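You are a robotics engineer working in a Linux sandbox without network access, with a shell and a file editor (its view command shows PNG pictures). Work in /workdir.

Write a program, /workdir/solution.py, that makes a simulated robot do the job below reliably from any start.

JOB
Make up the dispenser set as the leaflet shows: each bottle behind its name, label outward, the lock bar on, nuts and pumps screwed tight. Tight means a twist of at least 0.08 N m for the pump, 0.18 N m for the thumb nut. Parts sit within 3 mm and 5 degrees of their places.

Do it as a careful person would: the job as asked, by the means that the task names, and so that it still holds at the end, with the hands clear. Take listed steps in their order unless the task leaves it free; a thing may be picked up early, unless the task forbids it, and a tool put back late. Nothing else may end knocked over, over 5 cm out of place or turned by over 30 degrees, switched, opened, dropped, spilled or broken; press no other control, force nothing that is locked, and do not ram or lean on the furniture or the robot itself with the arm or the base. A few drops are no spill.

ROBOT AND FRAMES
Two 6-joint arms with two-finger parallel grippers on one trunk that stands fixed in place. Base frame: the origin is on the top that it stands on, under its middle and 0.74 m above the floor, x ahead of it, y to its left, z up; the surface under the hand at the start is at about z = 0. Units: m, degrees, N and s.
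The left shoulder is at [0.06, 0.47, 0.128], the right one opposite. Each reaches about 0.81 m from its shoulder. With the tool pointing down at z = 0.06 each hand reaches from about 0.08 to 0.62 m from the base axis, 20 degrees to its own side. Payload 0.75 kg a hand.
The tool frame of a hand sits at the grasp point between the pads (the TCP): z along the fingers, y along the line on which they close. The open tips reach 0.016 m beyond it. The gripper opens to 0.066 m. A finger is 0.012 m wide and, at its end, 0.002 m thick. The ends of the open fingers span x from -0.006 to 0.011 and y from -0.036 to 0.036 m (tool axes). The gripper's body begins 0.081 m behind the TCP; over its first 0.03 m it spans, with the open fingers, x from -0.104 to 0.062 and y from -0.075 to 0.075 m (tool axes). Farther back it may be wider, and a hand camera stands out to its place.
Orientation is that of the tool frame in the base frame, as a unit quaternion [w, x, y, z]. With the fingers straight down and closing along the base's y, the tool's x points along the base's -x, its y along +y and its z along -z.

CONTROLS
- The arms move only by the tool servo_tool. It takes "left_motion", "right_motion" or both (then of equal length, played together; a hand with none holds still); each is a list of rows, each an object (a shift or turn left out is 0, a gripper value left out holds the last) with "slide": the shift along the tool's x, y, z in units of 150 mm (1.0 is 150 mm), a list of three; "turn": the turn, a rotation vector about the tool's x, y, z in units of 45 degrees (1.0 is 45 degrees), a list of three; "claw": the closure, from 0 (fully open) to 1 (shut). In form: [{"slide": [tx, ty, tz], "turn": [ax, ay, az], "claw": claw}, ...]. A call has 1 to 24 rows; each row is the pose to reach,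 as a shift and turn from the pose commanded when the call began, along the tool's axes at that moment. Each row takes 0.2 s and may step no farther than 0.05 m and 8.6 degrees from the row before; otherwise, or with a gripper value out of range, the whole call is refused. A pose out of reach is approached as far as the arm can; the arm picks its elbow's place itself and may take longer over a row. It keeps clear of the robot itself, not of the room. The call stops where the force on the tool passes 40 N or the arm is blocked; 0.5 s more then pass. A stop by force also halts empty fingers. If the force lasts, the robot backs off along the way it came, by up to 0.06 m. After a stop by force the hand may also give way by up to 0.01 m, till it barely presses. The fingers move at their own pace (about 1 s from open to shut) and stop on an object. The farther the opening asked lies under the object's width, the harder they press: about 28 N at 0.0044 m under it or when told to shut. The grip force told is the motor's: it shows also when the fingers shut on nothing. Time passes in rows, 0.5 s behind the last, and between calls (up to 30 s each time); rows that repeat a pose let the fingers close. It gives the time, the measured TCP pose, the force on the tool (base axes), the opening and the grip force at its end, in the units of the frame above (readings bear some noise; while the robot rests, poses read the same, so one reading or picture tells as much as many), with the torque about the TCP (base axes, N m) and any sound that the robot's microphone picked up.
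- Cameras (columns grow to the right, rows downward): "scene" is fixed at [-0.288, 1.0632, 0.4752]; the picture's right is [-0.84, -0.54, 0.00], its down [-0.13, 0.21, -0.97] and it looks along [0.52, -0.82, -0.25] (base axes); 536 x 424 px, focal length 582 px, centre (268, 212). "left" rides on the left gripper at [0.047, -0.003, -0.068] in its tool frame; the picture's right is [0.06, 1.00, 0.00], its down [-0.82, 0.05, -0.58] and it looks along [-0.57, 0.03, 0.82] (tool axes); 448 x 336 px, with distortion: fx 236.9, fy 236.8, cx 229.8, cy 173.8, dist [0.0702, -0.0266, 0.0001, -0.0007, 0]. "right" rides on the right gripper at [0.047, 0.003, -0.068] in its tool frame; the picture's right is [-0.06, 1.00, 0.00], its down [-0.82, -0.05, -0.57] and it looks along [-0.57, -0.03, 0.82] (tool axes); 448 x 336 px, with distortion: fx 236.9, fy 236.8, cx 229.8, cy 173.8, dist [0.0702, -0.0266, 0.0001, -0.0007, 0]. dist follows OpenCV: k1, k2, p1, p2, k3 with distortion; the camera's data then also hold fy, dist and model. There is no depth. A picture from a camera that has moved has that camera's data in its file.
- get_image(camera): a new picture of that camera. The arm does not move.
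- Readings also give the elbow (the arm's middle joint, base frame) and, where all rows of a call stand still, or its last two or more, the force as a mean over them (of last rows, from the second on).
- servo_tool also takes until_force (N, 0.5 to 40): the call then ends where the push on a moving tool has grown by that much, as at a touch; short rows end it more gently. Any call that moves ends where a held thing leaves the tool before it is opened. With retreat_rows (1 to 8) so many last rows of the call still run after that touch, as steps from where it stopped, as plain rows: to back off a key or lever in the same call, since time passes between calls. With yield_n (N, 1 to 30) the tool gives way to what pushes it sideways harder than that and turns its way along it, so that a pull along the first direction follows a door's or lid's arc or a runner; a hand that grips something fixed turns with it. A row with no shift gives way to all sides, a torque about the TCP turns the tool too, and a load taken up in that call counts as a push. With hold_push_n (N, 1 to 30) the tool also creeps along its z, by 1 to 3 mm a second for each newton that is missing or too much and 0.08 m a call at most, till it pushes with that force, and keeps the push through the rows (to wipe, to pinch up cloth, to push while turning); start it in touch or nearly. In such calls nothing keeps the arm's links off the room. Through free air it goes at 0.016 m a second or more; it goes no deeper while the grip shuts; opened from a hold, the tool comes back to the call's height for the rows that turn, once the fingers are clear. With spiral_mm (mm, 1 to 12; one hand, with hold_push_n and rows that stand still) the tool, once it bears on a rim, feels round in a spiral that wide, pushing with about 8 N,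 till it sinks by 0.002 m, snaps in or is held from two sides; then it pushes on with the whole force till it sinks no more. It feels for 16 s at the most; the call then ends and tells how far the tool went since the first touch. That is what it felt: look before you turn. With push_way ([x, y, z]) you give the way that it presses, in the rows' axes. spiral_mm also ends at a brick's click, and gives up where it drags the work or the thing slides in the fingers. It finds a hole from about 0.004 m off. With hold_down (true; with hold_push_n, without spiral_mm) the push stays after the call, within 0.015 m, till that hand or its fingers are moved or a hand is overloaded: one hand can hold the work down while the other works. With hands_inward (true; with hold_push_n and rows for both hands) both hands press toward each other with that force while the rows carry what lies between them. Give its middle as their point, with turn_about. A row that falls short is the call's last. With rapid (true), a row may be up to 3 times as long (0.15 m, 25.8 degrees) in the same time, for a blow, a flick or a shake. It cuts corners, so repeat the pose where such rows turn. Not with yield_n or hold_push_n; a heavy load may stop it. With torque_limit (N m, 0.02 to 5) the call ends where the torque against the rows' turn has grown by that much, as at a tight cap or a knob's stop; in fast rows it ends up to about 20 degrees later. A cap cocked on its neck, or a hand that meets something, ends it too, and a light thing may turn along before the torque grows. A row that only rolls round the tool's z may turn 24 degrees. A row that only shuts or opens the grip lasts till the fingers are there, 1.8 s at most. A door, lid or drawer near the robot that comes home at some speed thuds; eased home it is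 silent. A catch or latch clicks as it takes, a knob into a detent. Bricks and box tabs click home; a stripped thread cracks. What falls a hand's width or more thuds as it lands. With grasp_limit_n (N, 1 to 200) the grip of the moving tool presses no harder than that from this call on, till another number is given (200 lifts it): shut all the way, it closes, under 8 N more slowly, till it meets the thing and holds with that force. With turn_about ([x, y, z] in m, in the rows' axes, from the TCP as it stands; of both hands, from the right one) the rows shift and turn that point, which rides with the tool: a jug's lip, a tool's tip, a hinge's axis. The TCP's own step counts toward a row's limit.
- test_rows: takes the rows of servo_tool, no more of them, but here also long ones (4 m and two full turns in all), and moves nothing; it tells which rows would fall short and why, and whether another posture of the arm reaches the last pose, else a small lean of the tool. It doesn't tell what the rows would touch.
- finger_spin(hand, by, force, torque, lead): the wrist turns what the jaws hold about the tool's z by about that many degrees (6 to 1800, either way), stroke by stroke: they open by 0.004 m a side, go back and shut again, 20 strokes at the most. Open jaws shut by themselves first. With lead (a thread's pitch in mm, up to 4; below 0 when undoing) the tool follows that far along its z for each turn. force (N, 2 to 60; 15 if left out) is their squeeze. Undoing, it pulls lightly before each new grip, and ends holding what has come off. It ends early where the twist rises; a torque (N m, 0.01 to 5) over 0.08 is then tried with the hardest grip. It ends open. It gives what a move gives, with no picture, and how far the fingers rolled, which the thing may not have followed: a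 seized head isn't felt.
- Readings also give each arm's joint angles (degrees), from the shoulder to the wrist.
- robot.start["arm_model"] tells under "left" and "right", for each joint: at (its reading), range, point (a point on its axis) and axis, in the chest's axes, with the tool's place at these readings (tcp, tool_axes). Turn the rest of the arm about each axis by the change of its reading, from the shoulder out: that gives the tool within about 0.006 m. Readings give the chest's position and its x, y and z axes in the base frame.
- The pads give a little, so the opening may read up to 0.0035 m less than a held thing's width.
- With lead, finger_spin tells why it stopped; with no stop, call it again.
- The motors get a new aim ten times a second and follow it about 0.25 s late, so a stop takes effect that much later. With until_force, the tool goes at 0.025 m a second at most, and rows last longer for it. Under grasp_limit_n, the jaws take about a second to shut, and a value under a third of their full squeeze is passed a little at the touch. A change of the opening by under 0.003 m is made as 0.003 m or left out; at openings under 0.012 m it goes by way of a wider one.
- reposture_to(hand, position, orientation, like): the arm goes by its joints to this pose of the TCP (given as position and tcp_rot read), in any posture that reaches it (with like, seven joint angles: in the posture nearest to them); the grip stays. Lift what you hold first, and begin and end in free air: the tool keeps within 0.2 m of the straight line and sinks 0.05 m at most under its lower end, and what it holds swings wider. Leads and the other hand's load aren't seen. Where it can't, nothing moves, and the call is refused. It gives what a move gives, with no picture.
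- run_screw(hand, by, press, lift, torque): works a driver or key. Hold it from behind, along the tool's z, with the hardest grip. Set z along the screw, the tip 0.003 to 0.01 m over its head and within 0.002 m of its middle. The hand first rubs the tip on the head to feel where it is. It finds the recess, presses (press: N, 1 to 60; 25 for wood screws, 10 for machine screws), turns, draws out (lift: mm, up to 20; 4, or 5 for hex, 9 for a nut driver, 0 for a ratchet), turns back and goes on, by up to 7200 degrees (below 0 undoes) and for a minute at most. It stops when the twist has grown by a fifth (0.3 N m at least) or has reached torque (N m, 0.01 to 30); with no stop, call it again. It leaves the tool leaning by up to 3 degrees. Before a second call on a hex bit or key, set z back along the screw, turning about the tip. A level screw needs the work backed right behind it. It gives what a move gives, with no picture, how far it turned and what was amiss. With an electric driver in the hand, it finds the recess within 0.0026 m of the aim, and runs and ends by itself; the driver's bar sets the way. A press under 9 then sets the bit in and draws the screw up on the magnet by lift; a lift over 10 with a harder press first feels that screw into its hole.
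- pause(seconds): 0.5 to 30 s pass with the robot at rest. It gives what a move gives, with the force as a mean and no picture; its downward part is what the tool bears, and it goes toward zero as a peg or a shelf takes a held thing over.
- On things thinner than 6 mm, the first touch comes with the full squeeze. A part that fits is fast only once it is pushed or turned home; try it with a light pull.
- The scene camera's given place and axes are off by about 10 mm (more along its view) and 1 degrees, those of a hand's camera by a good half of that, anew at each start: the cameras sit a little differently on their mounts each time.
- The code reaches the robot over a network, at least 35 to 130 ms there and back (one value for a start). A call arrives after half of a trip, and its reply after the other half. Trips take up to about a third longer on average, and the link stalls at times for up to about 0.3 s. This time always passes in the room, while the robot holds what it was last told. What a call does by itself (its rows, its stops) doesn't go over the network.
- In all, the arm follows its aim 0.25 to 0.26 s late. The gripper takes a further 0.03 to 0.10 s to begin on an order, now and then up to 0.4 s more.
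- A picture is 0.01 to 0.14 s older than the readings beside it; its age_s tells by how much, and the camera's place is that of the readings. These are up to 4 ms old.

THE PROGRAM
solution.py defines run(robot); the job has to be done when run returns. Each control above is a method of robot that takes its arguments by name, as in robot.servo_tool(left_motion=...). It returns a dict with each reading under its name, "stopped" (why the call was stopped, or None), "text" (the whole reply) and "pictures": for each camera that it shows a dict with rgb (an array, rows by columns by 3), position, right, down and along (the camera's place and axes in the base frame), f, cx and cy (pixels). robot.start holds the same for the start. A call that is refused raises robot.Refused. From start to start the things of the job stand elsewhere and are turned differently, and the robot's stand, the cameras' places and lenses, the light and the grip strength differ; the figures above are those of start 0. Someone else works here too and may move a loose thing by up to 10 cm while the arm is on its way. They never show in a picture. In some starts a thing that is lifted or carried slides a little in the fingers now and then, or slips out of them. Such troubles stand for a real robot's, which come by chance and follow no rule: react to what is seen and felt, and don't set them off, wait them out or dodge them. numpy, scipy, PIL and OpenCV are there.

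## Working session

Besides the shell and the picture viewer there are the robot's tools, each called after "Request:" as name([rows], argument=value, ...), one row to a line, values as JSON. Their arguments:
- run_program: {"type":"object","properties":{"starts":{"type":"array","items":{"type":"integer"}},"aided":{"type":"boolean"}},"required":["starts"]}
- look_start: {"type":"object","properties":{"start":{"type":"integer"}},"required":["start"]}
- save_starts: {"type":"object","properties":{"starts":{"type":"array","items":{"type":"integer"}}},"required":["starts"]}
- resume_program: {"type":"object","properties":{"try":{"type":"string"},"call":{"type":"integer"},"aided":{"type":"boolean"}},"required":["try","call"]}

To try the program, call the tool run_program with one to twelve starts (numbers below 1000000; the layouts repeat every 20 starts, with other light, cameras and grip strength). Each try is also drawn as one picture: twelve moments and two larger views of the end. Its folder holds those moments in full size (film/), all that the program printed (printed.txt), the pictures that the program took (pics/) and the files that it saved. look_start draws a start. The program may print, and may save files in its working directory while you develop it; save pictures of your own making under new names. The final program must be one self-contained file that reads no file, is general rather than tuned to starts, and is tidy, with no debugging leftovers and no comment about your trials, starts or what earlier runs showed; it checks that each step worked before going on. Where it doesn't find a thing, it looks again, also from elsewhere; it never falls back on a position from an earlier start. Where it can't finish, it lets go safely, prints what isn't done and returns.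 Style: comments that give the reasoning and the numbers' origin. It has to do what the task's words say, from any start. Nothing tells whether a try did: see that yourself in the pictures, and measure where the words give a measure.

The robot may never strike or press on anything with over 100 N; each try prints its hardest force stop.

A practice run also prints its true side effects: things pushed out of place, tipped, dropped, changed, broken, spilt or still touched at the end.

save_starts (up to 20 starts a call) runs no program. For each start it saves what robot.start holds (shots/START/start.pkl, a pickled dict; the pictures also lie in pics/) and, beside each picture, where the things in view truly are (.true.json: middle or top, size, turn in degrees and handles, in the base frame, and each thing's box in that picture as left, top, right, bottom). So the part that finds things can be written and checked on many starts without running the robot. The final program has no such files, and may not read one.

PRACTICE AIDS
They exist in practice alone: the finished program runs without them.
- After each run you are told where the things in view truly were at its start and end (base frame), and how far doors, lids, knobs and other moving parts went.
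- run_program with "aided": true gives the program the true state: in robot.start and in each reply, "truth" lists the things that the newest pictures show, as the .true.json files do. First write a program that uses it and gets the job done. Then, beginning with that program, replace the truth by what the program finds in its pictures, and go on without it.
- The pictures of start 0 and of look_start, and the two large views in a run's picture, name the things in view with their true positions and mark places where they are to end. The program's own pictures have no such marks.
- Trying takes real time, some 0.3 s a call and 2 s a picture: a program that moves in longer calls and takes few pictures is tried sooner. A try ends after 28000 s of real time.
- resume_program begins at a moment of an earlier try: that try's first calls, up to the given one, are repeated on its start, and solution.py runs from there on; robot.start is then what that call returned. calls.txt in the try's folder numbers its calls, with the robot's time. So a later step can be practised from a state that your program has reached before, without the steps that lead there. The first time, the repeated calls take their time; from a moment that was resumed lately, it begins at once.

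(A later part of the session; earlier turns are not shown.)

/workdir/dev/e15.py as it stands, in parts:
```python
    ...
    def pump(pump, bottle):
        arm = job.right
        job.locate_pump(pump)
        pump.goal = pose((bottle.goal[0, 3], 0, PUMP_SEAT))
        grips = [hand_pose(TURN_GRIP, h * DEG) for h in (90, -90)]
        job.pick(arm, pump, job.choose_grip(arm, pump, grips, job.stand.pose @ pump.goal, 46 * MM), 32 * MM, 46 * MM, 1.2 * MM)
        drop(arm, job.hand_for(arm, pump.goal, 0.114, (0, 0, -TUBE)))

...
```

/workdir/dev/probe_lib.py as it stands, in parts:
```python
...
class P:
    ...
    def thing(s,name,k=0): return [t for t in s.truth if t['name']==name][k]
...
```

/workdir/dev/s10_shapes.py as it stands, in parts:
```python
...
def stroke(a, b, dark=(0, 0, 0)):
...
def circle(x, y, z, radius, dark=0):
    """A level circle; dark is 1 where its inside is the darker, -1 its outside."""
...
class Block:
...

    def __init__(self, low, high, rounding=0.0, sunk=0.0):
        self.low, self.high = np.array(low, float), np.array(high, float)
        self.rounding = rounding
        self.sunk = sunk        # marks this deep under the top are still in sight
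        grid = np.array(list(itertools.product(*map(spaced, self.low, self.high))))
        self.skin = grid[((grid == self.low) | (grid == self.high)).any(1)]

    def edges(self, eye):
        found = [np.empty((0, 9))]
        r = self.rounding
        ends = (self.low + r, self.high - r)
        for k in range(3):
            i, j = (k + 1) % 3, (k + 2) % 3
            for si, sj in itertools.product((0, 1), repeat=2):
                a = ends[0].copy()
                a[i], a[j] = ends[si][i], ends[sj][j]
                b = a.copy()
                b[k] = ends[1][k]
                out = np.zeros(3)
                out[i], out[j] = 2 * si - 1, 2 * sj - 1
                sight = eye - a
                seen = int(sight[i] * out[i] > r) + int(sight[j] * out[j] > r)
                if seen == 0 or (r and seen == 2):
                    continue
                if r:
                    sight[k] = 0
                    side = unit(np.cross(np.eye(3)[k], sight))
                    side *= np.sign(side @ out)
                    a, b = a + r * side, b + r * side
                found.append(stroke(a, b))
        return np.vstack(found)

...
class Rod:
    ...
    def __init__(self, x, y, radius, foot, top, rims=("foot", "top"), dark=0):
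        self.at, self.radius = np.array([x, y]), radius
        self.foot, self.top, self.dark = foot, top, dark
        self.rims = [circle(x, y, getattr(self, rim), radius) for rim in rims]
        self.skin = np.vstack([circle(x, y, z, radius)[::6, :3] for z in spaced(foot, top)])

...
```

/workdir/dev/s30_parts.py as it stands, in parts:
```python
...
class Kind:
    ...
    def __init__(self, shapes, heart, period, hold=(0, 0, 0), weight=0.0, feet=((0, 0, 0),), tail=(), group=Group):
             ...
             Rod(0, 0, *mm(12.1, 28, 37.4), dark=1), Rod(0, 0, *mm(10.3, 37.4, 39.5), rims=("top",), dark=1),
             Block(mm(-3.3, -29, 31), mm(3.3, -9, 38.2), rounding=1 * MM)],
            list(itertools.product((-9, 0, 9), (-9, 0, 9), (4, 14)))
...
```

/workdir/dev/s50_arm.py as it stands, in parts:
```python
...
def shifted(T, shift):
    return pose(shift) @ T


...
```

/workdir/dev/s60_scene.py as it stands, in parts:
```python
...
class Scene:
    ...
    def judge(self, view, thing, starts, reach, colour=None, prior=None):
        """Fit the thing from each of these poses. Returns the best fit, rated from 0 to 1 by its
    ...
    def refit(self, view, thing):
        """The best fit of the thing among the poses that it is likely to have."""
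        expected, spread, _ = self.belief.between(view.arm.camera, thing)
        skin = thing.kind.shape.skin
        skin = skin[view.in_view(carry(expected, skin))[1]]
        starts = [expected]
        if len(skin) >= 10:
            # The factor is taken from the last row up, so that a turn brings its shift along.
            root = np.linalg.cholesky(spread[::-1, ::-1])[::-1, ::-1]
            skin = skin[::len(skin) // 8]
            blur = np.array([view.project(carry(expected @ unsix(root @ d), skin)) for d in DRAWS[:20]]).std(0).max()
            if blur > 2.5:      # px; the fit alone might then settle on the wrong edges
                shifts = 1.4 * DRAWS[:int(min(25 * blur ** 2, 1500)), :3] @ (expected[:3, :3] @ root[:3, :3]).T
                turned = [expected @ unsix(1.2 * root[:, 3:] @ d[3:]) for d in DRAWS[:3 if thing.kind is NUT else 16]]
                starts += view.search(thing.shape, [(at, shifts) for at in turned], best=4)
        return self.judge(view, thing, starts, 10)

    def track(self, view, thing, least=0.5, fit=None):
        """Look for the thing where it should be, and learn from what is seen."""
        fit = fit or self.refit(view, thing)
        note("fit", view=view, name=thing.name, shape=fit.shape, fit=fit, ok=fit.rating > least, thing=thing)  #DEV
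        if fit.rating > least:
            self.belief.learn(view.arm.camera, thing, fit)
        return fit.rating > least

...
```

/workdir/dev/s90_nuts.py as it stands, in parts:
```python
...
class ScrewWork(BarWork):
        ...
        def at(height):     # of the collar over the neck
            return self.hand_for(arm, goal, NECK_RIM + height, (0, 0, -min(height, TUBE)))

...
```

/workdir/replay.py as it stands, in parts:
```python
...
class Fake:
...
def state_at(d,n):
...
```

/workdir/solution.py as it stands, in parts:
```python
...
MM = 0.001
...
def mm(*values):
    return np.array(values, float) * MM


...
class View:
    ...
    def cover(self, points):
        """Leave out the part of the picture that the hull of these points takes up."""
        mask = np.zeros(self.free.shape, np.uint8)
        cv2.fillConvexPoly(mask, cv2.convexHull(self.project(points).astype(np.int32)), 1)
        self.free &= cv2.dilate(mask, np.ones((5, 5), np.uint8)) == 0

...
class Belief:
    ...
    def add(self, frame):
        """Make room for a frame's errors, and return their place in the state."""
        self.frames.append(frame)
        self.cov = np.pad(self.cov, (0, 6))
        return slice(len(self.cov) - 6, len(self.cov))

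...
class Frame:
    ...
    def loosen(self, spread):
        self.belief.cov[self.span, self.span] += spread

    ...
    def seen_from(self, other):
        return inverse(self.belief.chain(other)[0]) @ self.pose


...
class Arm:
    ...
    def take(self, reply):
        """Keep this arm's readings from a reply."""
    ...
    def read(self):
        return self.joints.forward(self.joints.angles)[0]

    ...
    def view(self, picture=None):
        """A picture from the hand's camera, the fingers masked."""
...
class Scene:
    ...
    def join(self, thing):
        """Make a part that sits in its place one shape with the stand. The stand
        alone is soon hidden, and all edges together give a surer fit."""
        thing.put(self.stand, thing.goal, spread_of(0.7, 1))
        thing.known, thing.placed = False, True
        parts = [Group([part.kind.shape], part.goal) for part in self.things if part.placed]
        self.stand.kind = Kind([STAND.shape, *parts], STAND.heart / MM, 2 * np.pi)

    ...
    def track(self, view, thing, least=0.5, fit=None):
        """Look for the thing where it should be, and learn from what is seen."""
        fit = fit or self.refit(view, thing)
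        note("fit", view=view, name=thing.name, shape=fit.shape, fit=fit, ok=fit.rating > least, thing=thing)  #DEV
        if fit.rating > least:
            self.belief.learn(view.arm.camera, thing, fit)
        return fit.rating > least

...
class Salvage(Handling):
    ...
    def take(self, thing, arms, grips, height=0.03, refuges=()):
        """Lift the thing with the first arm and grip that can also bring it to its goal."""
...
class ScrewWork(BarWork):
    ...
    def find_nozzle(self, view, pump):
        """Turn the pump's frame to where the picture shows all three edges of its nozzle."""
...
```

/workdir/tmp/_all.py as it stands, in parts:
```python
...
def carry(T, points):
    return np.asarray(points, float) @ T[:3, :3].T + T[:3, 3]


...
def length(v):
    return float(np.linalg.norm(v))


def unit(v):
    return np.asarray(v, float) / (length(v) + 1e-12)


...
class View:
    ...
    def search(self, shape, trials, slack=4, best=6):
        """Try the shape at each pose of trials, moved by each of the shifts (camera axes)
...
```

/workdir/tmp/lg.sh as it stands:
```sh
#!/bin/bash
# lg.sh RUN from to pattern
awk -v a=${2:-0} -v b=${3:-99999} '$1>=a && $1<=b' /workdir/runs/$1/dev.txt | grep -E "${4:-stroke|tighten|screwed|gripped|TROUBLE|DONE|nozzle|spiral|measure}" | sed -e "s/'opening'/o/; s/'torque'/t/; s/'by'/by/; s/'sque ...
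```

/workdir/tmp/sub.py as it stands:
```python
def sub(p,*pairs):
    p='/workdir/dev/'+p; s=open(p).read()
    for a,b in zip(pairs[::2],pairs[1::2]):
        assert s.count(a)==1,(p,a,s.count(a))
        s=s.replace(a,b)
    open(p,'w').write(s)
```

```bash
cd /workdir && cat > tmp/rp.py <<'EOF'
"""rp.py RUN from to: replay to call `from` with the run's own program, then go on with the present solution.py's code"""
import sys,os,io,pickle,shutil
sys.path.insert(0,'/workdir'); import replay
def load(run,n,src='/workdir/solution.py'):
    d=os.path.abspath('/workdir/runs/'+run); cache=f'{d}/state{n}.bin'
    if not os.path.exists(cache): open(cache,'wb').write(replay.state_at(d,n))
    g={'__name__':'sol'}; exec(compile(open(src).read(),src,'exec'),g)
    f=replay.Fake(d)
    class U(pickle.Unpickler):
        def persistent_load(s,k): return f if k=='robot' else None if k=='none' else g.get(k) or g['Job']
    job=U(io.BytesIO(open(cache,'rb').read())).load(); g['_Dev'].scene=job; g['_Dev'].calls=n
    return g,job,f
def look(g,job,f,n):
    r=f.load(n); side=list(r['pictures'])[0]; arm=getattr(job,side); g['_Dev'].calls=n
    for k in range(n,0,-1):
        if isinstance(f.R[k][2],dict) and side+'_position' in f.R[k][2]: arm.take(f.R[k][2]); break
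    return arm.view(r['pictures'][side])
EOF
cat > tmp/x1.py <<'EOF'
from rp import *
for run,calls,k in (('050_start201',(450,452,454),0),('050_start206',(544,546,548),1)):
  for name,first,each in (('old',(3,3,1),0),('z5',(3,3,5),0),('z5+2',(3,3,5),2),('z8+3',(4,4,8),3)):
    g,job,f=load(run,calls[0]); sp=g['spread_of']; pump=job.pumps[k]; g['_Dev'].lines.clear()
    for i,n in enumerate(calls):
        v=look(g,job,f,n)
        pump.loosen(sp(first,(0.5,0.5,3)) if i==0 else sp(each,each/2))
        job.track(v,pump,0.35)
        if i==0: job.find_nozzle(v,pump); job.track(v,pump)
    print(run,name); print('\n'.join(l for l in g['_Dev'].lines if 'nozzle' not in l)); print('   rel z',(pump.seen_from(job.right.hand)[:3,3]*1000).round(1))
EOF
cd tmp && time python3 x1.py
```

```text
050_start201 old
450    r OK  pump r0.55 m0.60 n83 c0.00 s10 [450.0 -273.0 90.1] yaw -94.5 tilt 0.2
450    r OK  pump r0.60 m0.63 n83 c0.00 s1 [450.3 -272.9 89.6] yaw -95.6 tilt 0.3
452    r OK  pump r0.43 m0.45 n88 c0.00 s3 [450.4 -273.5 92.1] yaw -95.2 tilt 0.5
454    r OK  pump r0.42 m0.44 n107 c0.00 s3 [450.7 -273.1 93.0] yaw -94.9 tilt 0.8
   rel z [ 0.9  1.7 47.5]
050_start201 z5
450    r OK  pump r0.59 m0.63 n76 c0.00 s7 [450.6 -272.7 87.6] yaw -93.3 tilt 0.4
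450    r OK  pump r0.61 m0.64 n76 c0.00 s0 [450.7 -272.8 87.3] yaw -96.8 tilt 0.8
452    r OK  pump r0.40 m0.42 n69 c0.00 s4 [451.3 -273.6 88.0] yaw -96.5 tilt 0.7
454    r OK  pump r0.37 m0.39 n82 c0.00 s3 [451.3 -273.7 88.6] yaw -96.1 tilt 0.9
   rel z [ 0.4  1.8 51. ]
050_start201 z5+2
450    r OK  pump r0.59 m0.63 n76 c0.00 s7 [450.6 -272.7 87.6] yaw -93.3 tilt 0.4
450    r OK  pump r0.61 m0.64 n76 c0.00 s0 [450.7 -272.8 87.3] yaw -96.8 tilt 0.8
452    r OK  pump r0.61 m0.66 n68 c0.00 s7 [453.0 -273.5 91.8] yaw -97.3 tilt 1.7
454    r OK  pump r0.54 m0.56 n119 c0.00 s4 [451.0 -273.5 94.9] yaw -97.7 tilt 2.1
   rel z [ 1.1  1.8 43.8]
050_start201 z8+3
450    r OK  pump r0.59 m0.63 n79 c0.00 s6 [450.8 -272.6 86.2] yaw -92.9 tilt 0.3
450    r BAD pump r0.49 m0.51 n74 c0.00 s0 [450.7 -272.6 85.9] yaw 58.9 tilt 0.3
452    r OK  pump r0.53 m0.56 n73 c0.00 s5 [452.8 -273.4 92.8] yaw 59.6 tilt 1.8
454    r OK  pump r0.56 m0.59 n129 c0.00 s6 [449.1 -274.1 98.4] yaw 59.9 tilt 0.5
   rel z [ 3.1  0.8 40. ]
050_start206 old
544    r OK  pump r0.64 m0.68 n85 c0.00 s3 [365.9 -293.7 93.2] yaw -90.1 tilt 0.8
544    r OK  pump r0.66 m0.69 n84 c0.00 s0 [365.9 -293.7 92.8] yaw -89.9 tilt 1.0
546    r OK  pump r0.45 m0.49 n77 c0.00 s7 [366.1 -294.7 94.6] yaw -89.9 tilt 1.3
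548    r OK  pump r0.40 m0.41 n109 c0.00 s3 [365.7 -295.1 95.5] yaw -90.0 tilt 1.4
   rel z [-1.5  0.2 46.3]
050_start206 z5
544    r OK  pump r0.68 m0.71 n84 c0.00 s2 [366.0 -293.6 92.4] yaw -90.0 tilt 0.6
544    r OK  pump r0.65 m0.68 n84 c0.00 s0 [366.1 -293.5 92.2] yaw -89.8 tilt 0.7
546    r OK  pump r0.44 m0.47 n77 c0.00 s6 [366.3 -294.6 92.7] yaw -89.9 tilt 1.0
548    r OK  pump r0.40 m0.42 n105 c0.00 s3 [366.7 -294.9 93.0] yaw -90.1 tilt 1.0
   rel z [-1.9  0.4 47.8]
050_start206 z5+2
544    r OK  pump r0.68 m0.71 n84 c0.00 s2 [366.0 -293.6 92.4] yaw -90.0 tilt 0.6
544    r OK  pump r0.65 m0.68 n84 c0.00 s0 [366.1 -293.5 92.2] yaw -89.8 tilt 0.7
546    r OK  pump r0.65 m0.70 n76 c0.00 s6 [366.0 -295.1 95.9] yaw -90.4 tilt 2.0
548    r OK  pump r0.77 m0.82 n120 c0.00 s8 [364.9 -295.7 100.0] yaw -92.6 tilt 0.7
   rel z [-0.  -0.4 40.6]
050_start206 z8+3
544    r OK  pump r0.67 m0.70 n84 c0.00 s1 [366.2 -293.5 92.3] yaw -90.0 tilt 0.3
544    r OK  pump r0.65 m0.69 n84 c0.00 s0 [366.3 -293.4 92.3] yaw -89.8 tilt 0.4
546    r OK  pump r0.68 m0.73 n77 c0.00 s4 [365.9 -295.0 96.2] yaw -91.6 tilt 2.2
548    r OK  pump r0.81 m0.84 n121 c0.00 s3 [365.1 -295.5 100.0] yaw -92.8 tilt 0.7
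   rel z [-0.  -0.4 40.6]
real	2m35.222s
user	2m34.052s
sys	0m1.335s
```

```bash
cd /workdir && python3 -c "
import cv2,numpy as np,sys
sys.path.insert(0,'.'); import replay
rows=[]
for run,calls in (('050_start201',(450,454)),('050_start206',(544,548))):
    f=replay.Fake('runs/'+run); row=[]
    for n in calls:
        im=list(f.load(n)['pictures'].values())[0]['rgb'][:,:,::-1]
        v=cv2.imread('runs/%s/v%03d.jpg'%(run,n))
        y0=15 if n in (450,544) else 55
        a=cv2.resize(((im[y0:y0+135,185:285]/255.)**.7*255).astype(np.uint8),None,fx=4,fy=4,interpolation=cv2.INTER_CUBIC)
        b=cv2.resize(v[2*y0:2*y0+270,370:570],None,fx=2,fy=2)
        row+=[a,b]
    rows.append(np.hstack(row))
cv2.imwrite('tmp/m.png',np.vstack(rows))"
```

```text
(no output)
```

View /workdir/tmp/m.png

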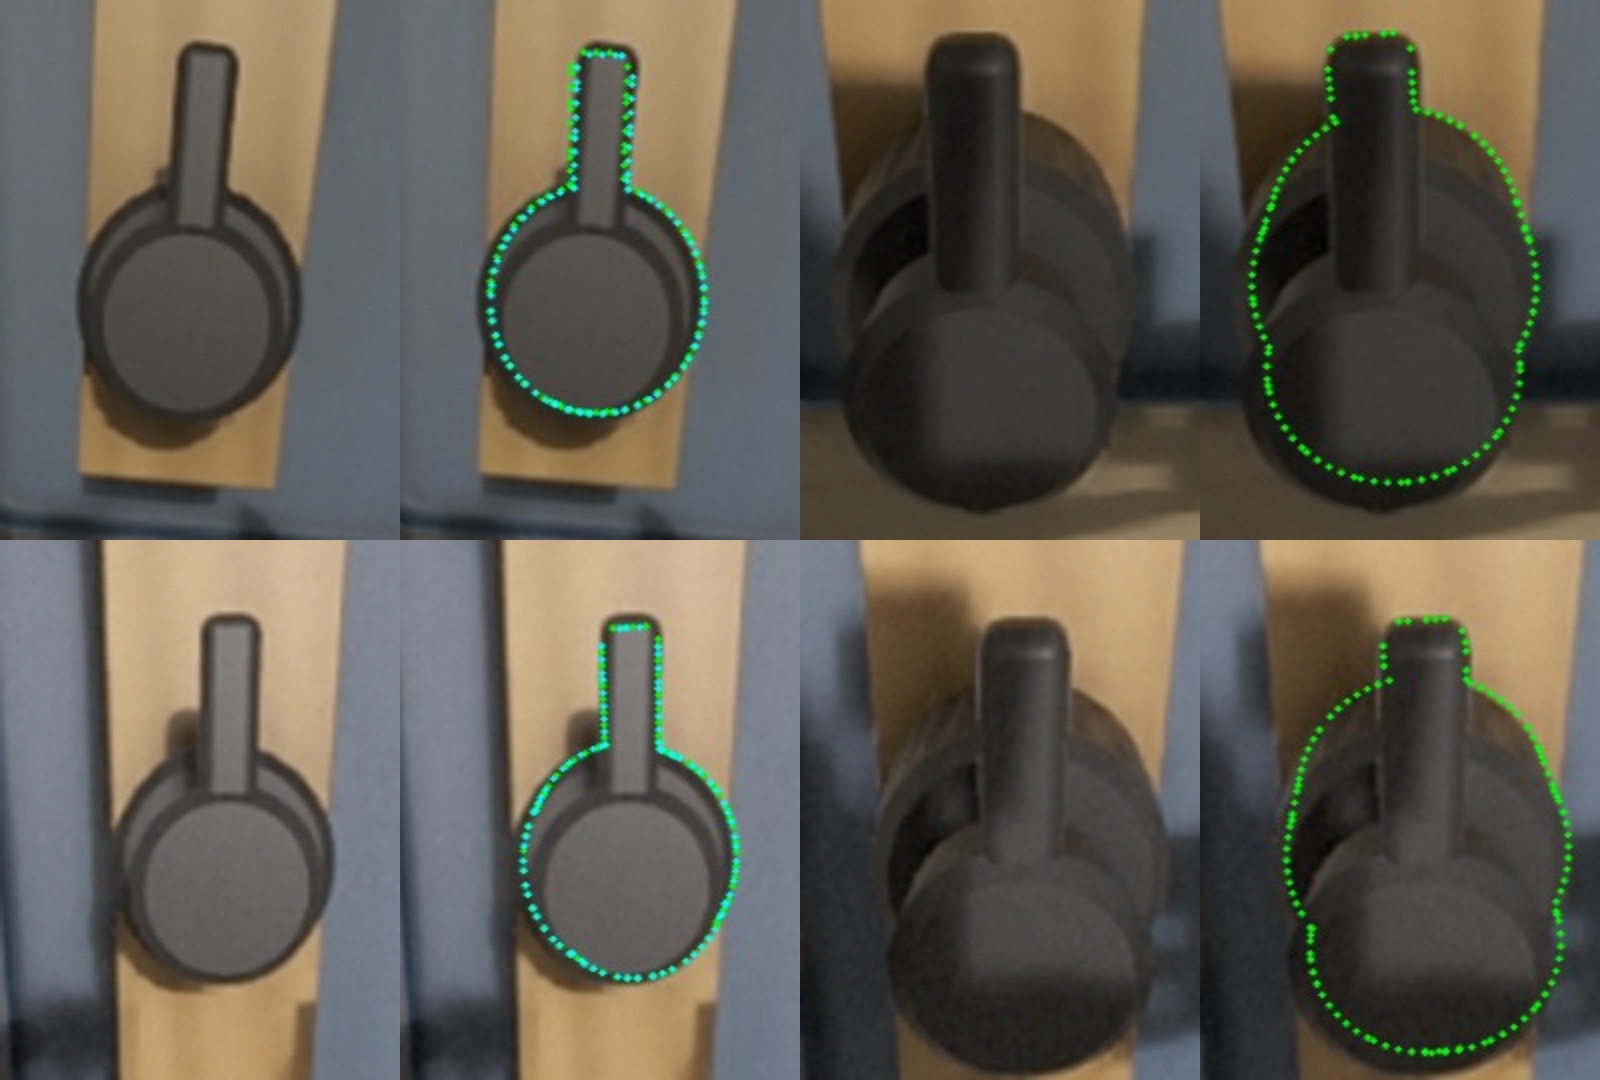

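```bash
cd /workdir && cat > tmp/ed52.py <<'EOF'
import sys; sys.path.insert(0,'/workdir/tmp')
from sub import sub
sub('s10_shapes.py','''    def __init__(self, low, high, rounding=0.0, sunk=0.0):
        self.low, self.high = np.array(low, float), np.array(high, float)
        self.rounding = rounding
''','''    def __init__(self, low, high, rounding=0.0, sunk=0.0, dark=0):
        self.low, self.high = np.array(low, float), np.array(high, float)
        self.rounding, self.dark = rounding, dark
''','''                    a, b = a + r * side, b + r * side
                found.append(stroke(a, b))
''','''                    found.append(stroke(a + r * side, b + r * side, -self.dark * side))
                else:
                    found.append(stroke(a, b))
''','''circle(x, y, getattr(self, rim), radius) for rim in rims]''','''circle(x, y, getattr(self, rim), radius, dark) for rim in rims]''')
sub('s30_parts.py','''mm(3.3, -9, 38.2), rounding=1 * MM)]''','''mm(3.3, -9, 38.2), rounding=1 * MM, dark=1)]''')
EOF
python3 tmp/ed52.py && python3 build.py && cat > tmp/x2.py <<'EOF'
import sys,pickle,numpy as np,glob
sys.path.insert(0,'/workdir'); import replay
def prog(src):
    g={'__name__':'sol'}; exec(compile(open(src).read(),src,'exec'),g); return g
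old,new=prog('/workdir/runs/050_start201/solution.py'),prog('/workdir/solution.py')
res={}
for d in sorted(glob.glob('/workdir/runs/050_start20[1-9]')):
    f=replay.Fake(d); log=pickle.load(open(d+'/log.pkl','rb'))['log']; seen=set()
    for e in log:
        if e['name']!='pump' or not e['ok'] or e['call'] in seen or e['at'][2,3]>0.17: continue
        seen.add(e['call']); kind='hand' if e['inhand'] else 'thread' if e['placed'] else 'rack'
        if kind!='rack' and e['call']%3: continue
        pic=list(f.load(e['call'])['pictures'].values())[0]; out=[]
        for g in (old,new):
            v=g['View'](pic)
            for hull in g['finger_hulls'](e['opening']): v.cover(g['carry'](g['inverse'](e['mount']),hull))
            fit=v.fit(g['PUMP'].shape,e['at'],g['spread_of'](3,2),10); out+=[fit.match,g['six'](g['inverse'](e['at'])@fit.at)[2]*1000]
        res.setdefault(kind,[]).append(out)
for k,v in res.items():
    v=np.array(v); print(k,len(v)); print(' match old',np.percentile(v[:,0],[0,5,25,50,75]).round(2),'new',np.percentile(v[:,2],[0,5,25,50,75]).round(2))
    print(' dz old',np.percentile(v[:,1],[0,5,25,50,75,95,100]).round(1),'new',np.percentile(v[:,3],[0,5,25,50,75,95,100]).round(1))
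EOF
cd tmp && time python3 x2.py && sed -i "s/(('old',(3,3,1),0),('z5',(3,3,5),0),('z5+2',(3,3,5),2),('z8+3',(4,4,8),3))/(('old',(3,3,1),0),('z4+2',(3,3,4),2))/" x1.py && python3 x1.py
```

```text
2417 lines
rack 105
 match old [0.52 0.64 0.78 0.82 0.87] new [0.48 0.53 0.67 0.75 0.83]
 dz old [-3.  -0.8 -0.2 -0.   0.2  1.7  7.3] new [-4.3 -1.5 -0.4 -0.1  0.1  4.8  7.8]
hand 71
 match old [0.66 0.77 0.86 0.88 0.89] new [0.53 0.56 0.64 0.71 0.78]
 dz old [-0.4 -0.1 -0.  -0.   0.   0.1  0.5] new [-1.8 -1.1 -0.3 -0.   0.6  2.2  2.7]
thread 54
 match old [0.73 0.76 0.78 0.8  0.82] new [0.54 0.56 0.62 0.64 0.68]
 dz old [-0.3 -0.2 -0.1 -0.  -0.   0.   0.1] new [-0.9 -0.7 -0.4 -0.2 -0.1 -0.   0.1]
050_start201 old
450    r OK  pump r0.71 m0.81 n93 c0.00 s16 [449.9 -274.0 97.9] yaw -98.0 tilt 0.3
450    r OK  pump r0.80 m0.83 n94 c0.00 s0 [449.8 -274.1 98.2] yaw -98.2 tilt 0.4
452    r OK  pump r0.79 m0.82 n93 c0.00 s0 [449.8 -274.3 96.1] yaw -98.1 tilt 0.4
454    r OK  pump r0.63 m0.65 n122 c0.00 s1 [450.1 -274.3 95.8] yaw -98.2 tilt 0.6
   rel z [ 2.9  0.8 40.5]
050_start201 z4+2
450    r OK  pump r0.74 m0.84 n94 c0.00 s14 [449.9 -274.0 98.3] yaw -98.0 tilt 0.3
450    r OK  pump r0.80 m0.83 n94 c0.00 s0 [449.8 -274.1 98.4] yaw -98.1 tilt 0.5
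452    r OK  pump r0.80 m0.83 n93 c0.00 s0 [449.4 -274.3 97.3] yaw -98.1 tilt 0.8
454    r OK  pump r0.65 m0.67 n123 c0.00 s0 [449.6 -274.2 97.1] yaw -98.3 tilt 1.0
   rel z [ 3.1  0.8 40.5]
050_start206 old
544    r OK  pump r0.76 m0.80 n88 c0.00 s6 [365.6 -294.8 99.7] yaw -92.8 tilt 0.2
544    r OK  pump r0.77 m0.80 n89 c0.00 s0 [365.6 -294.8 100.1] yaw -93.0 tilt 0.2
546    r OK  pump r0.75 m0.79 n80 c0.00 s1 [366.0 -294.9 97.5] yaw -92.6 tilt 0.2
548    r OK  pump r0.72 m0.75 n120 c0.00 s1 [366.2 -295.2 98.0] yaw -92.7 tilt 0.3
   rel z [-0.2 -0.3 40.6]
050_start206 z4+2
544    r OK  pump r0.77 m0.81 n90 c0.00 s2 [365.6 -294.8 100.5] yaw -93.0 tilt 0.2
544    r OK  pump r0.77 m0.81 n91 c0.00 s0 [365.6 -294.8 100.6] yaw -93.1 tilt 0.2
546    r OK  pump r0.76 m0.79 n80 c0.00 s0 [365.5 -295.0 99.0] yaw -92.6 tilt 0.2
548    r OK  pump r0.72 m0.75 n121 c0.00 s0 [365.5 -295.4 99.5] yaw -92.9 tilt 0.6
   rel z [-0.1 -0.3 40.6]
real	0m10.897s
user	0m10.916s
sys	0m0.144s
```

```bash
cd /workdir && cat > tmp/ed53.py <<'EOF'
import sys; sys.path.insert(0,'/workdir/tmp')
from sub import sub
sub('s10_shapes.py','''    def __init__(self, low, high, rounding=0.0, sunk=0.0, dark=0):
        self.low, self.high = np.array(low, float), np.array(high, float)
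        self.rounding, self.dark = rounding, dark
''','''    def __init__(self, low, high, rounding=0.0, sunk=0.0):
        self.low, self.high = np.array(low, float), np.array(high, float)
        self.rounding = rounding
''','''                    found.append(stroke(a + r * side, b + r * side, -self.dark * side))
                else:
                    found.append(stroke(a, b))
''','''                    a, b = a + r * side, b + r * side
                found.append(stroke(a, b))
''','''circle(x, y, getattr(self, rim), radius, dark) for rim in rims]''','''circle(x, y, getattr(self, rim), radius) for rim in rims]''')
sub('s30_parts.py','''mm(3.3, -9, 38.2), rounding=1 * MM, dark=1)]''','''mm(3.3, -9, 38.2), rounding=1 * MM)]''')
sub('s60_scene.py','''                starts += view.search(thing.shape, [(at, shifts) for at in turned], best=4)
        return self.judge(view, thing, starts, 10)
''','''                starts += view.search(thing.shape, [(at, shifts) for at in turned], best=4)
        fit = self.judge(view, thing, starts, 10)
        # The inner edge of a bevel makes an outline too, as of the same thing farther off.
        sight = unit(carry(fit.at, thing.kind.middle))
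        way = sight @ fit.at[:3, :3]
        if thing.kind.size < 0.15 and way @ spread[:3, :3] @ way > (1.5 * MM) ** 2:
            nearer = self.judge(view, thing, [shifted(fit.at, -s * length(fit.at[:3, 3]) * sight) for s in (0.03, 0.07)], 3)
            return max(fit, nearer, key=lambda fit: fit.rating)
        return fit
''')
EOF
python3 tmp/ed53.py && python3 build.py && cd tmp && python3 x1.py
```

```text
2423 lines
050_start201 old
450    r OK  pump r0.73 m0.83 n92 c0.00 s15 [449.9 -274.0 97.9] yaw -98.0 tilt 0.3
450    r OK  pump r0.81 m0.85 n94 c0.00 s0 [449.8 -274.1 98.2] yaw -98.2 tilt 0.4
452    r OK  pump r0.80 m0.83 n93 c0.00 s1 [449.8 -274.2 96.2] yaw -98.1 tilt 0.4
454    r OK  pump r0.75 m0.77 n121 c0.00 s1 [450.1 -274.2 95.9] yaw -98.1 tilt 0.6
   rel z [ 3.   0.8 40.4]
050_start201 z4+2
450    r OK  pump r0.74 m0.83 n93 c0.00 s14 [449.9 -274.0 98.2] yaw -98.1 tilt 0.3
450    r OK  pump r0.81 m0.85 n94 c0.00 s0 [449.8 -274.1 98.4] yaw -98.2 tilt 0.4
452    r OK  pump r0.84 m0.87 n93 c0.00 s0 [449.4 -274.2 97.4] yaw -98.1 tilt 0.7
454    r OK  pump r0.76 m0.78 n123 c0.00 s0 [449.6 -274.2 97.2] yaw -98.2 tilt 1.0
   rel z [ 3.1  0.8 40.4]
050_start206 old
544    r OK  pump r0.64 m0.68 n86 c0.00 s2 [365.4 -294.5 96.4] yaw -91.2 tilt 0.9
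544    r OK  pump r0.66 m0.69 n86 c0.00 s1 [365.5 -294.6 96.5] yaw -91.0 tilt 1.2
546    r OK  pump r0.69 m0.74 n78 c0.00 s7 [366.0 -295.1 97.1] yaw -91.4 tilt 0.8
548    r OK  pump r0.71 m0.78 n118 c0.00 s13 [365.1 -295.5 99.2] yaw -92.3 tilt 0.4
   rel z [-0.2 -0.4 40.8]
050_start206 z4+2
544    r OK  pump r0.76 m0.80 n89 c0.00 s2 [365.6 -294.8 100.2] yaw -92.8 tilt 0.1
544    r OK  pump r0.79 m0.82 n90 c0.00 s0 [365.6 -294.8 100.4] yaw -93.0 tilt 0.1
546    r OK  pump r0.76 m0.80 n80 c0.00 s0 [365.5 -295.1 99.1] yaw -92.6 tilt 0.2
548    r OK  pump r0.81 m0.83 n121 c0.00 s0 [365.5 -295.4 99.6] yaw -92.8 tilt 0.6
   rel z [-0.1 -0.4 40.6]
```

```bash
cd /workdir && grep -hE " (OK |BAD) stand " runs/050_start20*/dev.txt | awk '{for(i=1;i<=NF;i++) if($i ~ /^r0/) {r=substr($i,2); m=substr($(i+1),2); s=substr($(i+4),2)}; print r,m,s}' | python3 -c "
import sys,numpy as np
v=np.loadtxt(sys.stdin); print(len(v)); 
for k,n in enumerate(('rating','match','surprise')): print(n,np.percentile(v[:,k],[0,1,2,5,10,25,50,75,90,99,100]))"; grep -hE " BAD stand " runs/050_start20*/dev.txt | cut -c1-110
```

```text
986
rating [0.33   0.41   0.44   0.48   0.51   0.56   0.64   0.71   0.77   0.8415
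 0.87  ]
match [0.38 0.44 0.47 0.5  0.53 0.57 0.65 0.72 0.78 0.86 0.88]
surprise [ 0.  0.  0.  0.  0.  1.  1.  3.  7. 19. 34.]
197    r BAD stand r0.40 m0.42 n123 c0.00 s4 [231.2 -1.5 -0.8] yaw 9.2 tilt 0.4
201    r BAD stand r0.37 m0.38 n189 c0.00 s1 [229.8 -1.4 -0.1] yaw 9.5 tilt 0.2
204    r BAD stand r0.45 m0.47 n235 c0.00 s9 [229.1 -0.6 -1.4] yaw 9.8 tilt 0.0
207    r BAD stand r0.45 m0.50 n262 c0.00 s17 [228.0 -1.1 -1.6] yaw 10.0 tilt 0.4
326    l BAD stand r0.44 m0.50 n564 c0.00 s19 [227.9 5.3 0.2] yaw 6.4 tilt 1.0
471    r BAD stand r0.43 m0.44 n551 c0.00 s2 [227.9 7.2 -0.3] yaw 7.4 tilt 0.1
488    r BAD stand r0.42 m0.53 n551 c0.00 s25 [228.7 4.3 0.8] yaw 8.1 tilt 1.2
184    r BAD stand r0.43 m0.44 n198 c0.00 s2 [220.7 3.3 0.2] yaw 13.7 tilt 0.3
196    r BAD stand r0.43 m0.46 n211 c0.00 s9 [221.2 1.9 -2.0] yaw 13.5 tilt 0.2
177    r BAD stand r0.41 m0.44 n190 c0.00 s12 [217.0 4.9 3.1] yaw -167.1 tilt 1.3
202    r BAD stand r0.43 m0.45 n168 c0.00 s7 [215.4 0.7 2.6] yaw -172.0 tilt 0.2
280    r BAD stand r0.45 m0.47 n185 c0.00 s6 [216.3 0.3 -1.2] yaw -171.8 tilt 0.1
422    l BAD stand r0.36 m0.50 n408 c0.00 s31 [216.5 7.3 2.0] yaw -168.5 tilt 0.9
444    r BAD stand r0.38 m0.55 n504 c0.00 s34 [228.7 7.4 0.4] yaw -164.9 tilt 1.8
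682    r BAD stand r0.41 m0.50 n488 c0.00 s23 [227.4 11.4 -0.5] yaw -165.2 tilt 1.3
235    r BAD stand r0.41 m0.43 n168 c0.00 s4 [225.5 10.5 1.4] yaw 7.6 tilt 0.5
245    r BAD stand r0.41 m0.49 n355 c0.00 s22 [227.5 7.4 -0.8] yaw 7.5 tilt 1.8
973    r BAD stand r0.33 m0.46 n804 c0.00 s32 [223.4 23.0 1.5] yaw 12.9 tilt 0.5
222    r BAD stand r0.44 m0.45 n249 c0.00 s5 [219.2 -8.9 -0.3] yaw -167.6 tilt 0.2
225    r BAD stand r0.43 m0.44 n302 c0.00 s7 [219.1 -8.8 -1.2] yaw -167.6 tilt 0.3
236    r BAD stand r0.37 m0.43 n271 c0.00 s18 [218.7 -10.3 -2.1] yaw -168.0 tilt 0.8
239    r BAD stand r0.35 m0.41 n305 c0.00 s19 [218.4 -10.2 -2.2] yaw -167.9 tilt 1.0
242    r BAD stand r0.37 m0.38 n340 c0.00 s4 [219.3 -9.4 -0.8] yaw -168.3 tilt 0.4
263    r BAD stand r0.44 m0.50 n438 c0.00 s17 [221.2 -1.2 0.4] yaw -169.6 tilt 1.6
220    r BAD stand r0.44 m0.45 n304 c0.00 s6 [219.4 2.1 -0.1] yaw -167.6 tilt 0.7
223    r BAD stand r0.40 m0.41 n332 c0.00 s1 [217.8 1.6 0.5] yaw -167.3 tilt 0.2
250    l BAD stand r0.44 m0.57 n416 c0.00 s26 [217.7 4.2 0.5] yaw -167.5 tilt 1.3
```

```bash
cd /workdir && python3 -c "
import cv2,numpy as np
ims=[cv2.resize(cv2.imread('runs/050_start%d/v%03d.jpg'%a),(784,588),interpolation=cv2.INTER_AREA) for a in ((204,422),(205,444),(205,682),(209,250))]
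cv2.imwrite('tmp/m.png',np.vstack([np.hstack(ims[:2]),np.hstack(ims[2:])]))"; tmp/lg.sh 050_start204 419 430 "stand|go" 150;  tmp/lg.sh 050_start205 438 450 "stand|go|SPIRAL" 150
```

```text
419 l go [97.7 -18.8 155.6] hd -78 lean 2 off [0.2 1.2 -0.7] [0.2 -0.1 -0.0] F [-0.1 -5.0 0.8] lag [-0.0 -1.0 -0.4 0.1 -0.1 0.5] mv [0.0 0.0 1.4 -0.1 
420    l OK  stand r0.57 m0.58 n457 c0.00 s1 [217.1 7.2 0.2] yaw -167.6 tilt 0.2
422    l BAD stand r0.36 m0.50 n408 c0.00 s31 [216.5 7.3 2.0] yaw -168.5 tilt 0.9
422 TROUBLE {text: the stand is no longer where it was seen}
424 l go [97.8 -18.1 184.5] hd -78 lean 1 off [-0.2 0.7 1.0] [0.3 -0.1 0.1] F [-0.8 -1.1 -3.2] lag [-0.1 -1.7 -0.6 0.1 -0.3 -0.0] mv [0.0 -0.0 -6.8 -0
425 l go [330.0 320.0 240.0] hd -0 lean 0 off [-3.0 2.2 -4.8] [0.4 0.8 0.3] F [-2.0 -0.6 -3.7] lag [-0.0 -0.8 -0.9 0.1 -0.0 0.2] mv [-56.6 -36.0 38.8 
426 r go [177.1 -114.3 286.8] hd 72 lean 15 off [0.1 -2.8 -5.5] [-1.1 0.5 0.3] F [-2.6 -4.3 -3.4] lag [0.3 0.0 -1.1 -0.1 -0.5 0.1] mv [42.5 3.4 -10.8 
427    r OK  stand r0.74 m0.75 n644 c0.00 s3 [218.9 10.3 0.1] yaw -169.1 tilt 0.4
428 r go [330.0 -320.0 265.8] hd -0 lean 0 off [-4.0 -2.7 -4.1] [-0.5 0.8 0.5] F [-4.4 -2.2 -3.5] lag [-0.1 -0.1 -0.8 -0.0 -0.1 0.9] mv [-42.1 -3.7 6.
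429 l go [423.7 313.2 61.9] hd -22 lean 5 off [-2.9 -0.7 -4.2] [0.4 0.7 0.2] F [-0.1 0.0 1.6] lag [-0.4 -0.4 -0.0 0.2 -0.2 -0.3] mv [-5.2 21.5 9.3 -0.
438 r go [286.1 15.0 245.4] hd 105 lean 8 off [0.1 0.6 -3.5] [-0.1 0.0 -0.0] F [5.8 11.2 4.4] lag [-0.1 -1.9 -0.9 0.3 0.4 -0.3] mv [-0.0 -0.9 1.5 0.0 
439 r go [286.1 15.0 245.4] hd 105 lean 8 off [-0.0 0.6 -3.3] [-0.1 0.0 -0.0] F [-0.7 -1.5 -2.8] lag [-0.2 -1.0 -2.2 0.3 1.0 -0.3] mv [0.0 0.0 -0.1 -0
440    r OK  stand r0.61 m0.62 n567 c0.00 s2 [227.9 10.1 0.5] yaw -164.8 tilt 0.4
441 r go [290.9 24.5 195.3] hd 104 lean 3 off [-2.4 -0.3 7.0] [0.7 -0.3 0.5] F [-2.9 -7.2 -2.3] lag [-0.3 -0.1 -1.8 0.2 0.7 0.2] mv [-0.1 4.3 -0.1 0.6
442 r go [292.1 27.3 175.4] hd 104 lean 2 off [-1.7 -0.2 4.3] [0.2 -0.1 0.1] F [-5.0 -8.7 -2.5] lag [-0.3 -0.5 -1.3 0.1 0.3 0.2] mv [-0.0 3.0 -1.1 -0.
443 r go [292.1 27.3 175.4] hd 104 lean 2 off [-1.9 -0.7 -0.0] [-0.5 0.3 0.1] F [-5.7 -11.2 -3.2] lag [-0.3 -1.2 -0.2 0.1 -0.4 -0.4] mv [-0.0 0.6 -0.3
444    r BAD stand r0.38 m0.55 n504 c0.00 s34 [228.7 7.4 0.4] yaw -164.9 tilt 1.8
444 TROUBLE {text: the stand is no longer where it was seen}
446 r go [290.6 26.9 257.1] hd 105 lean 13 off [0.2 0.1 -3.6] [-0.5 0.3 -0.0] F [0.6 -0.2 -3.7] lag [-0.1 -2.0 -1.0 0.1 -0.3 -0.3] mv [-0.1 -7.8 -0.3 
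447 r go [330.0 -320.0 255.3] hd -0 lean 0 off [-0.6 -0.2 -1.2] [-0.0 -0.1 0.3] F [4.1 2.2 1.0] lag [-0.2 -0.8 -0.4 0.0 0.2 0.5] mv [-35.9 -47.0 66.4 
448 l go [184.4 129.3 286.8] hd -70 lean 15 off [0.8 -0.1 -5.4] [1.0 0.5 0.4] F [1.7 -4.9 2.9] lag [0.2 -1.2 0.0 -0.0 -0.3 -0.3] mv [40.8 1.8 -10.2 -0
449    l OK  stand r0.71 m0.72 n596 c0.00 s3 [228.6 9.3 2.3] yaw -165.4 tilt 0.4
450 l go [330.0 320.0 310.4] hd -0 lean 0 off [-4.2 0.3 -5.3] [0.6 1.2 -0.2] F [-3.8 1.4 -5.6] lag [-0.3 -0.4 -0.9 0.0 -0.1 0.2] mv [-40.7 -0.6 -5.2 0
```

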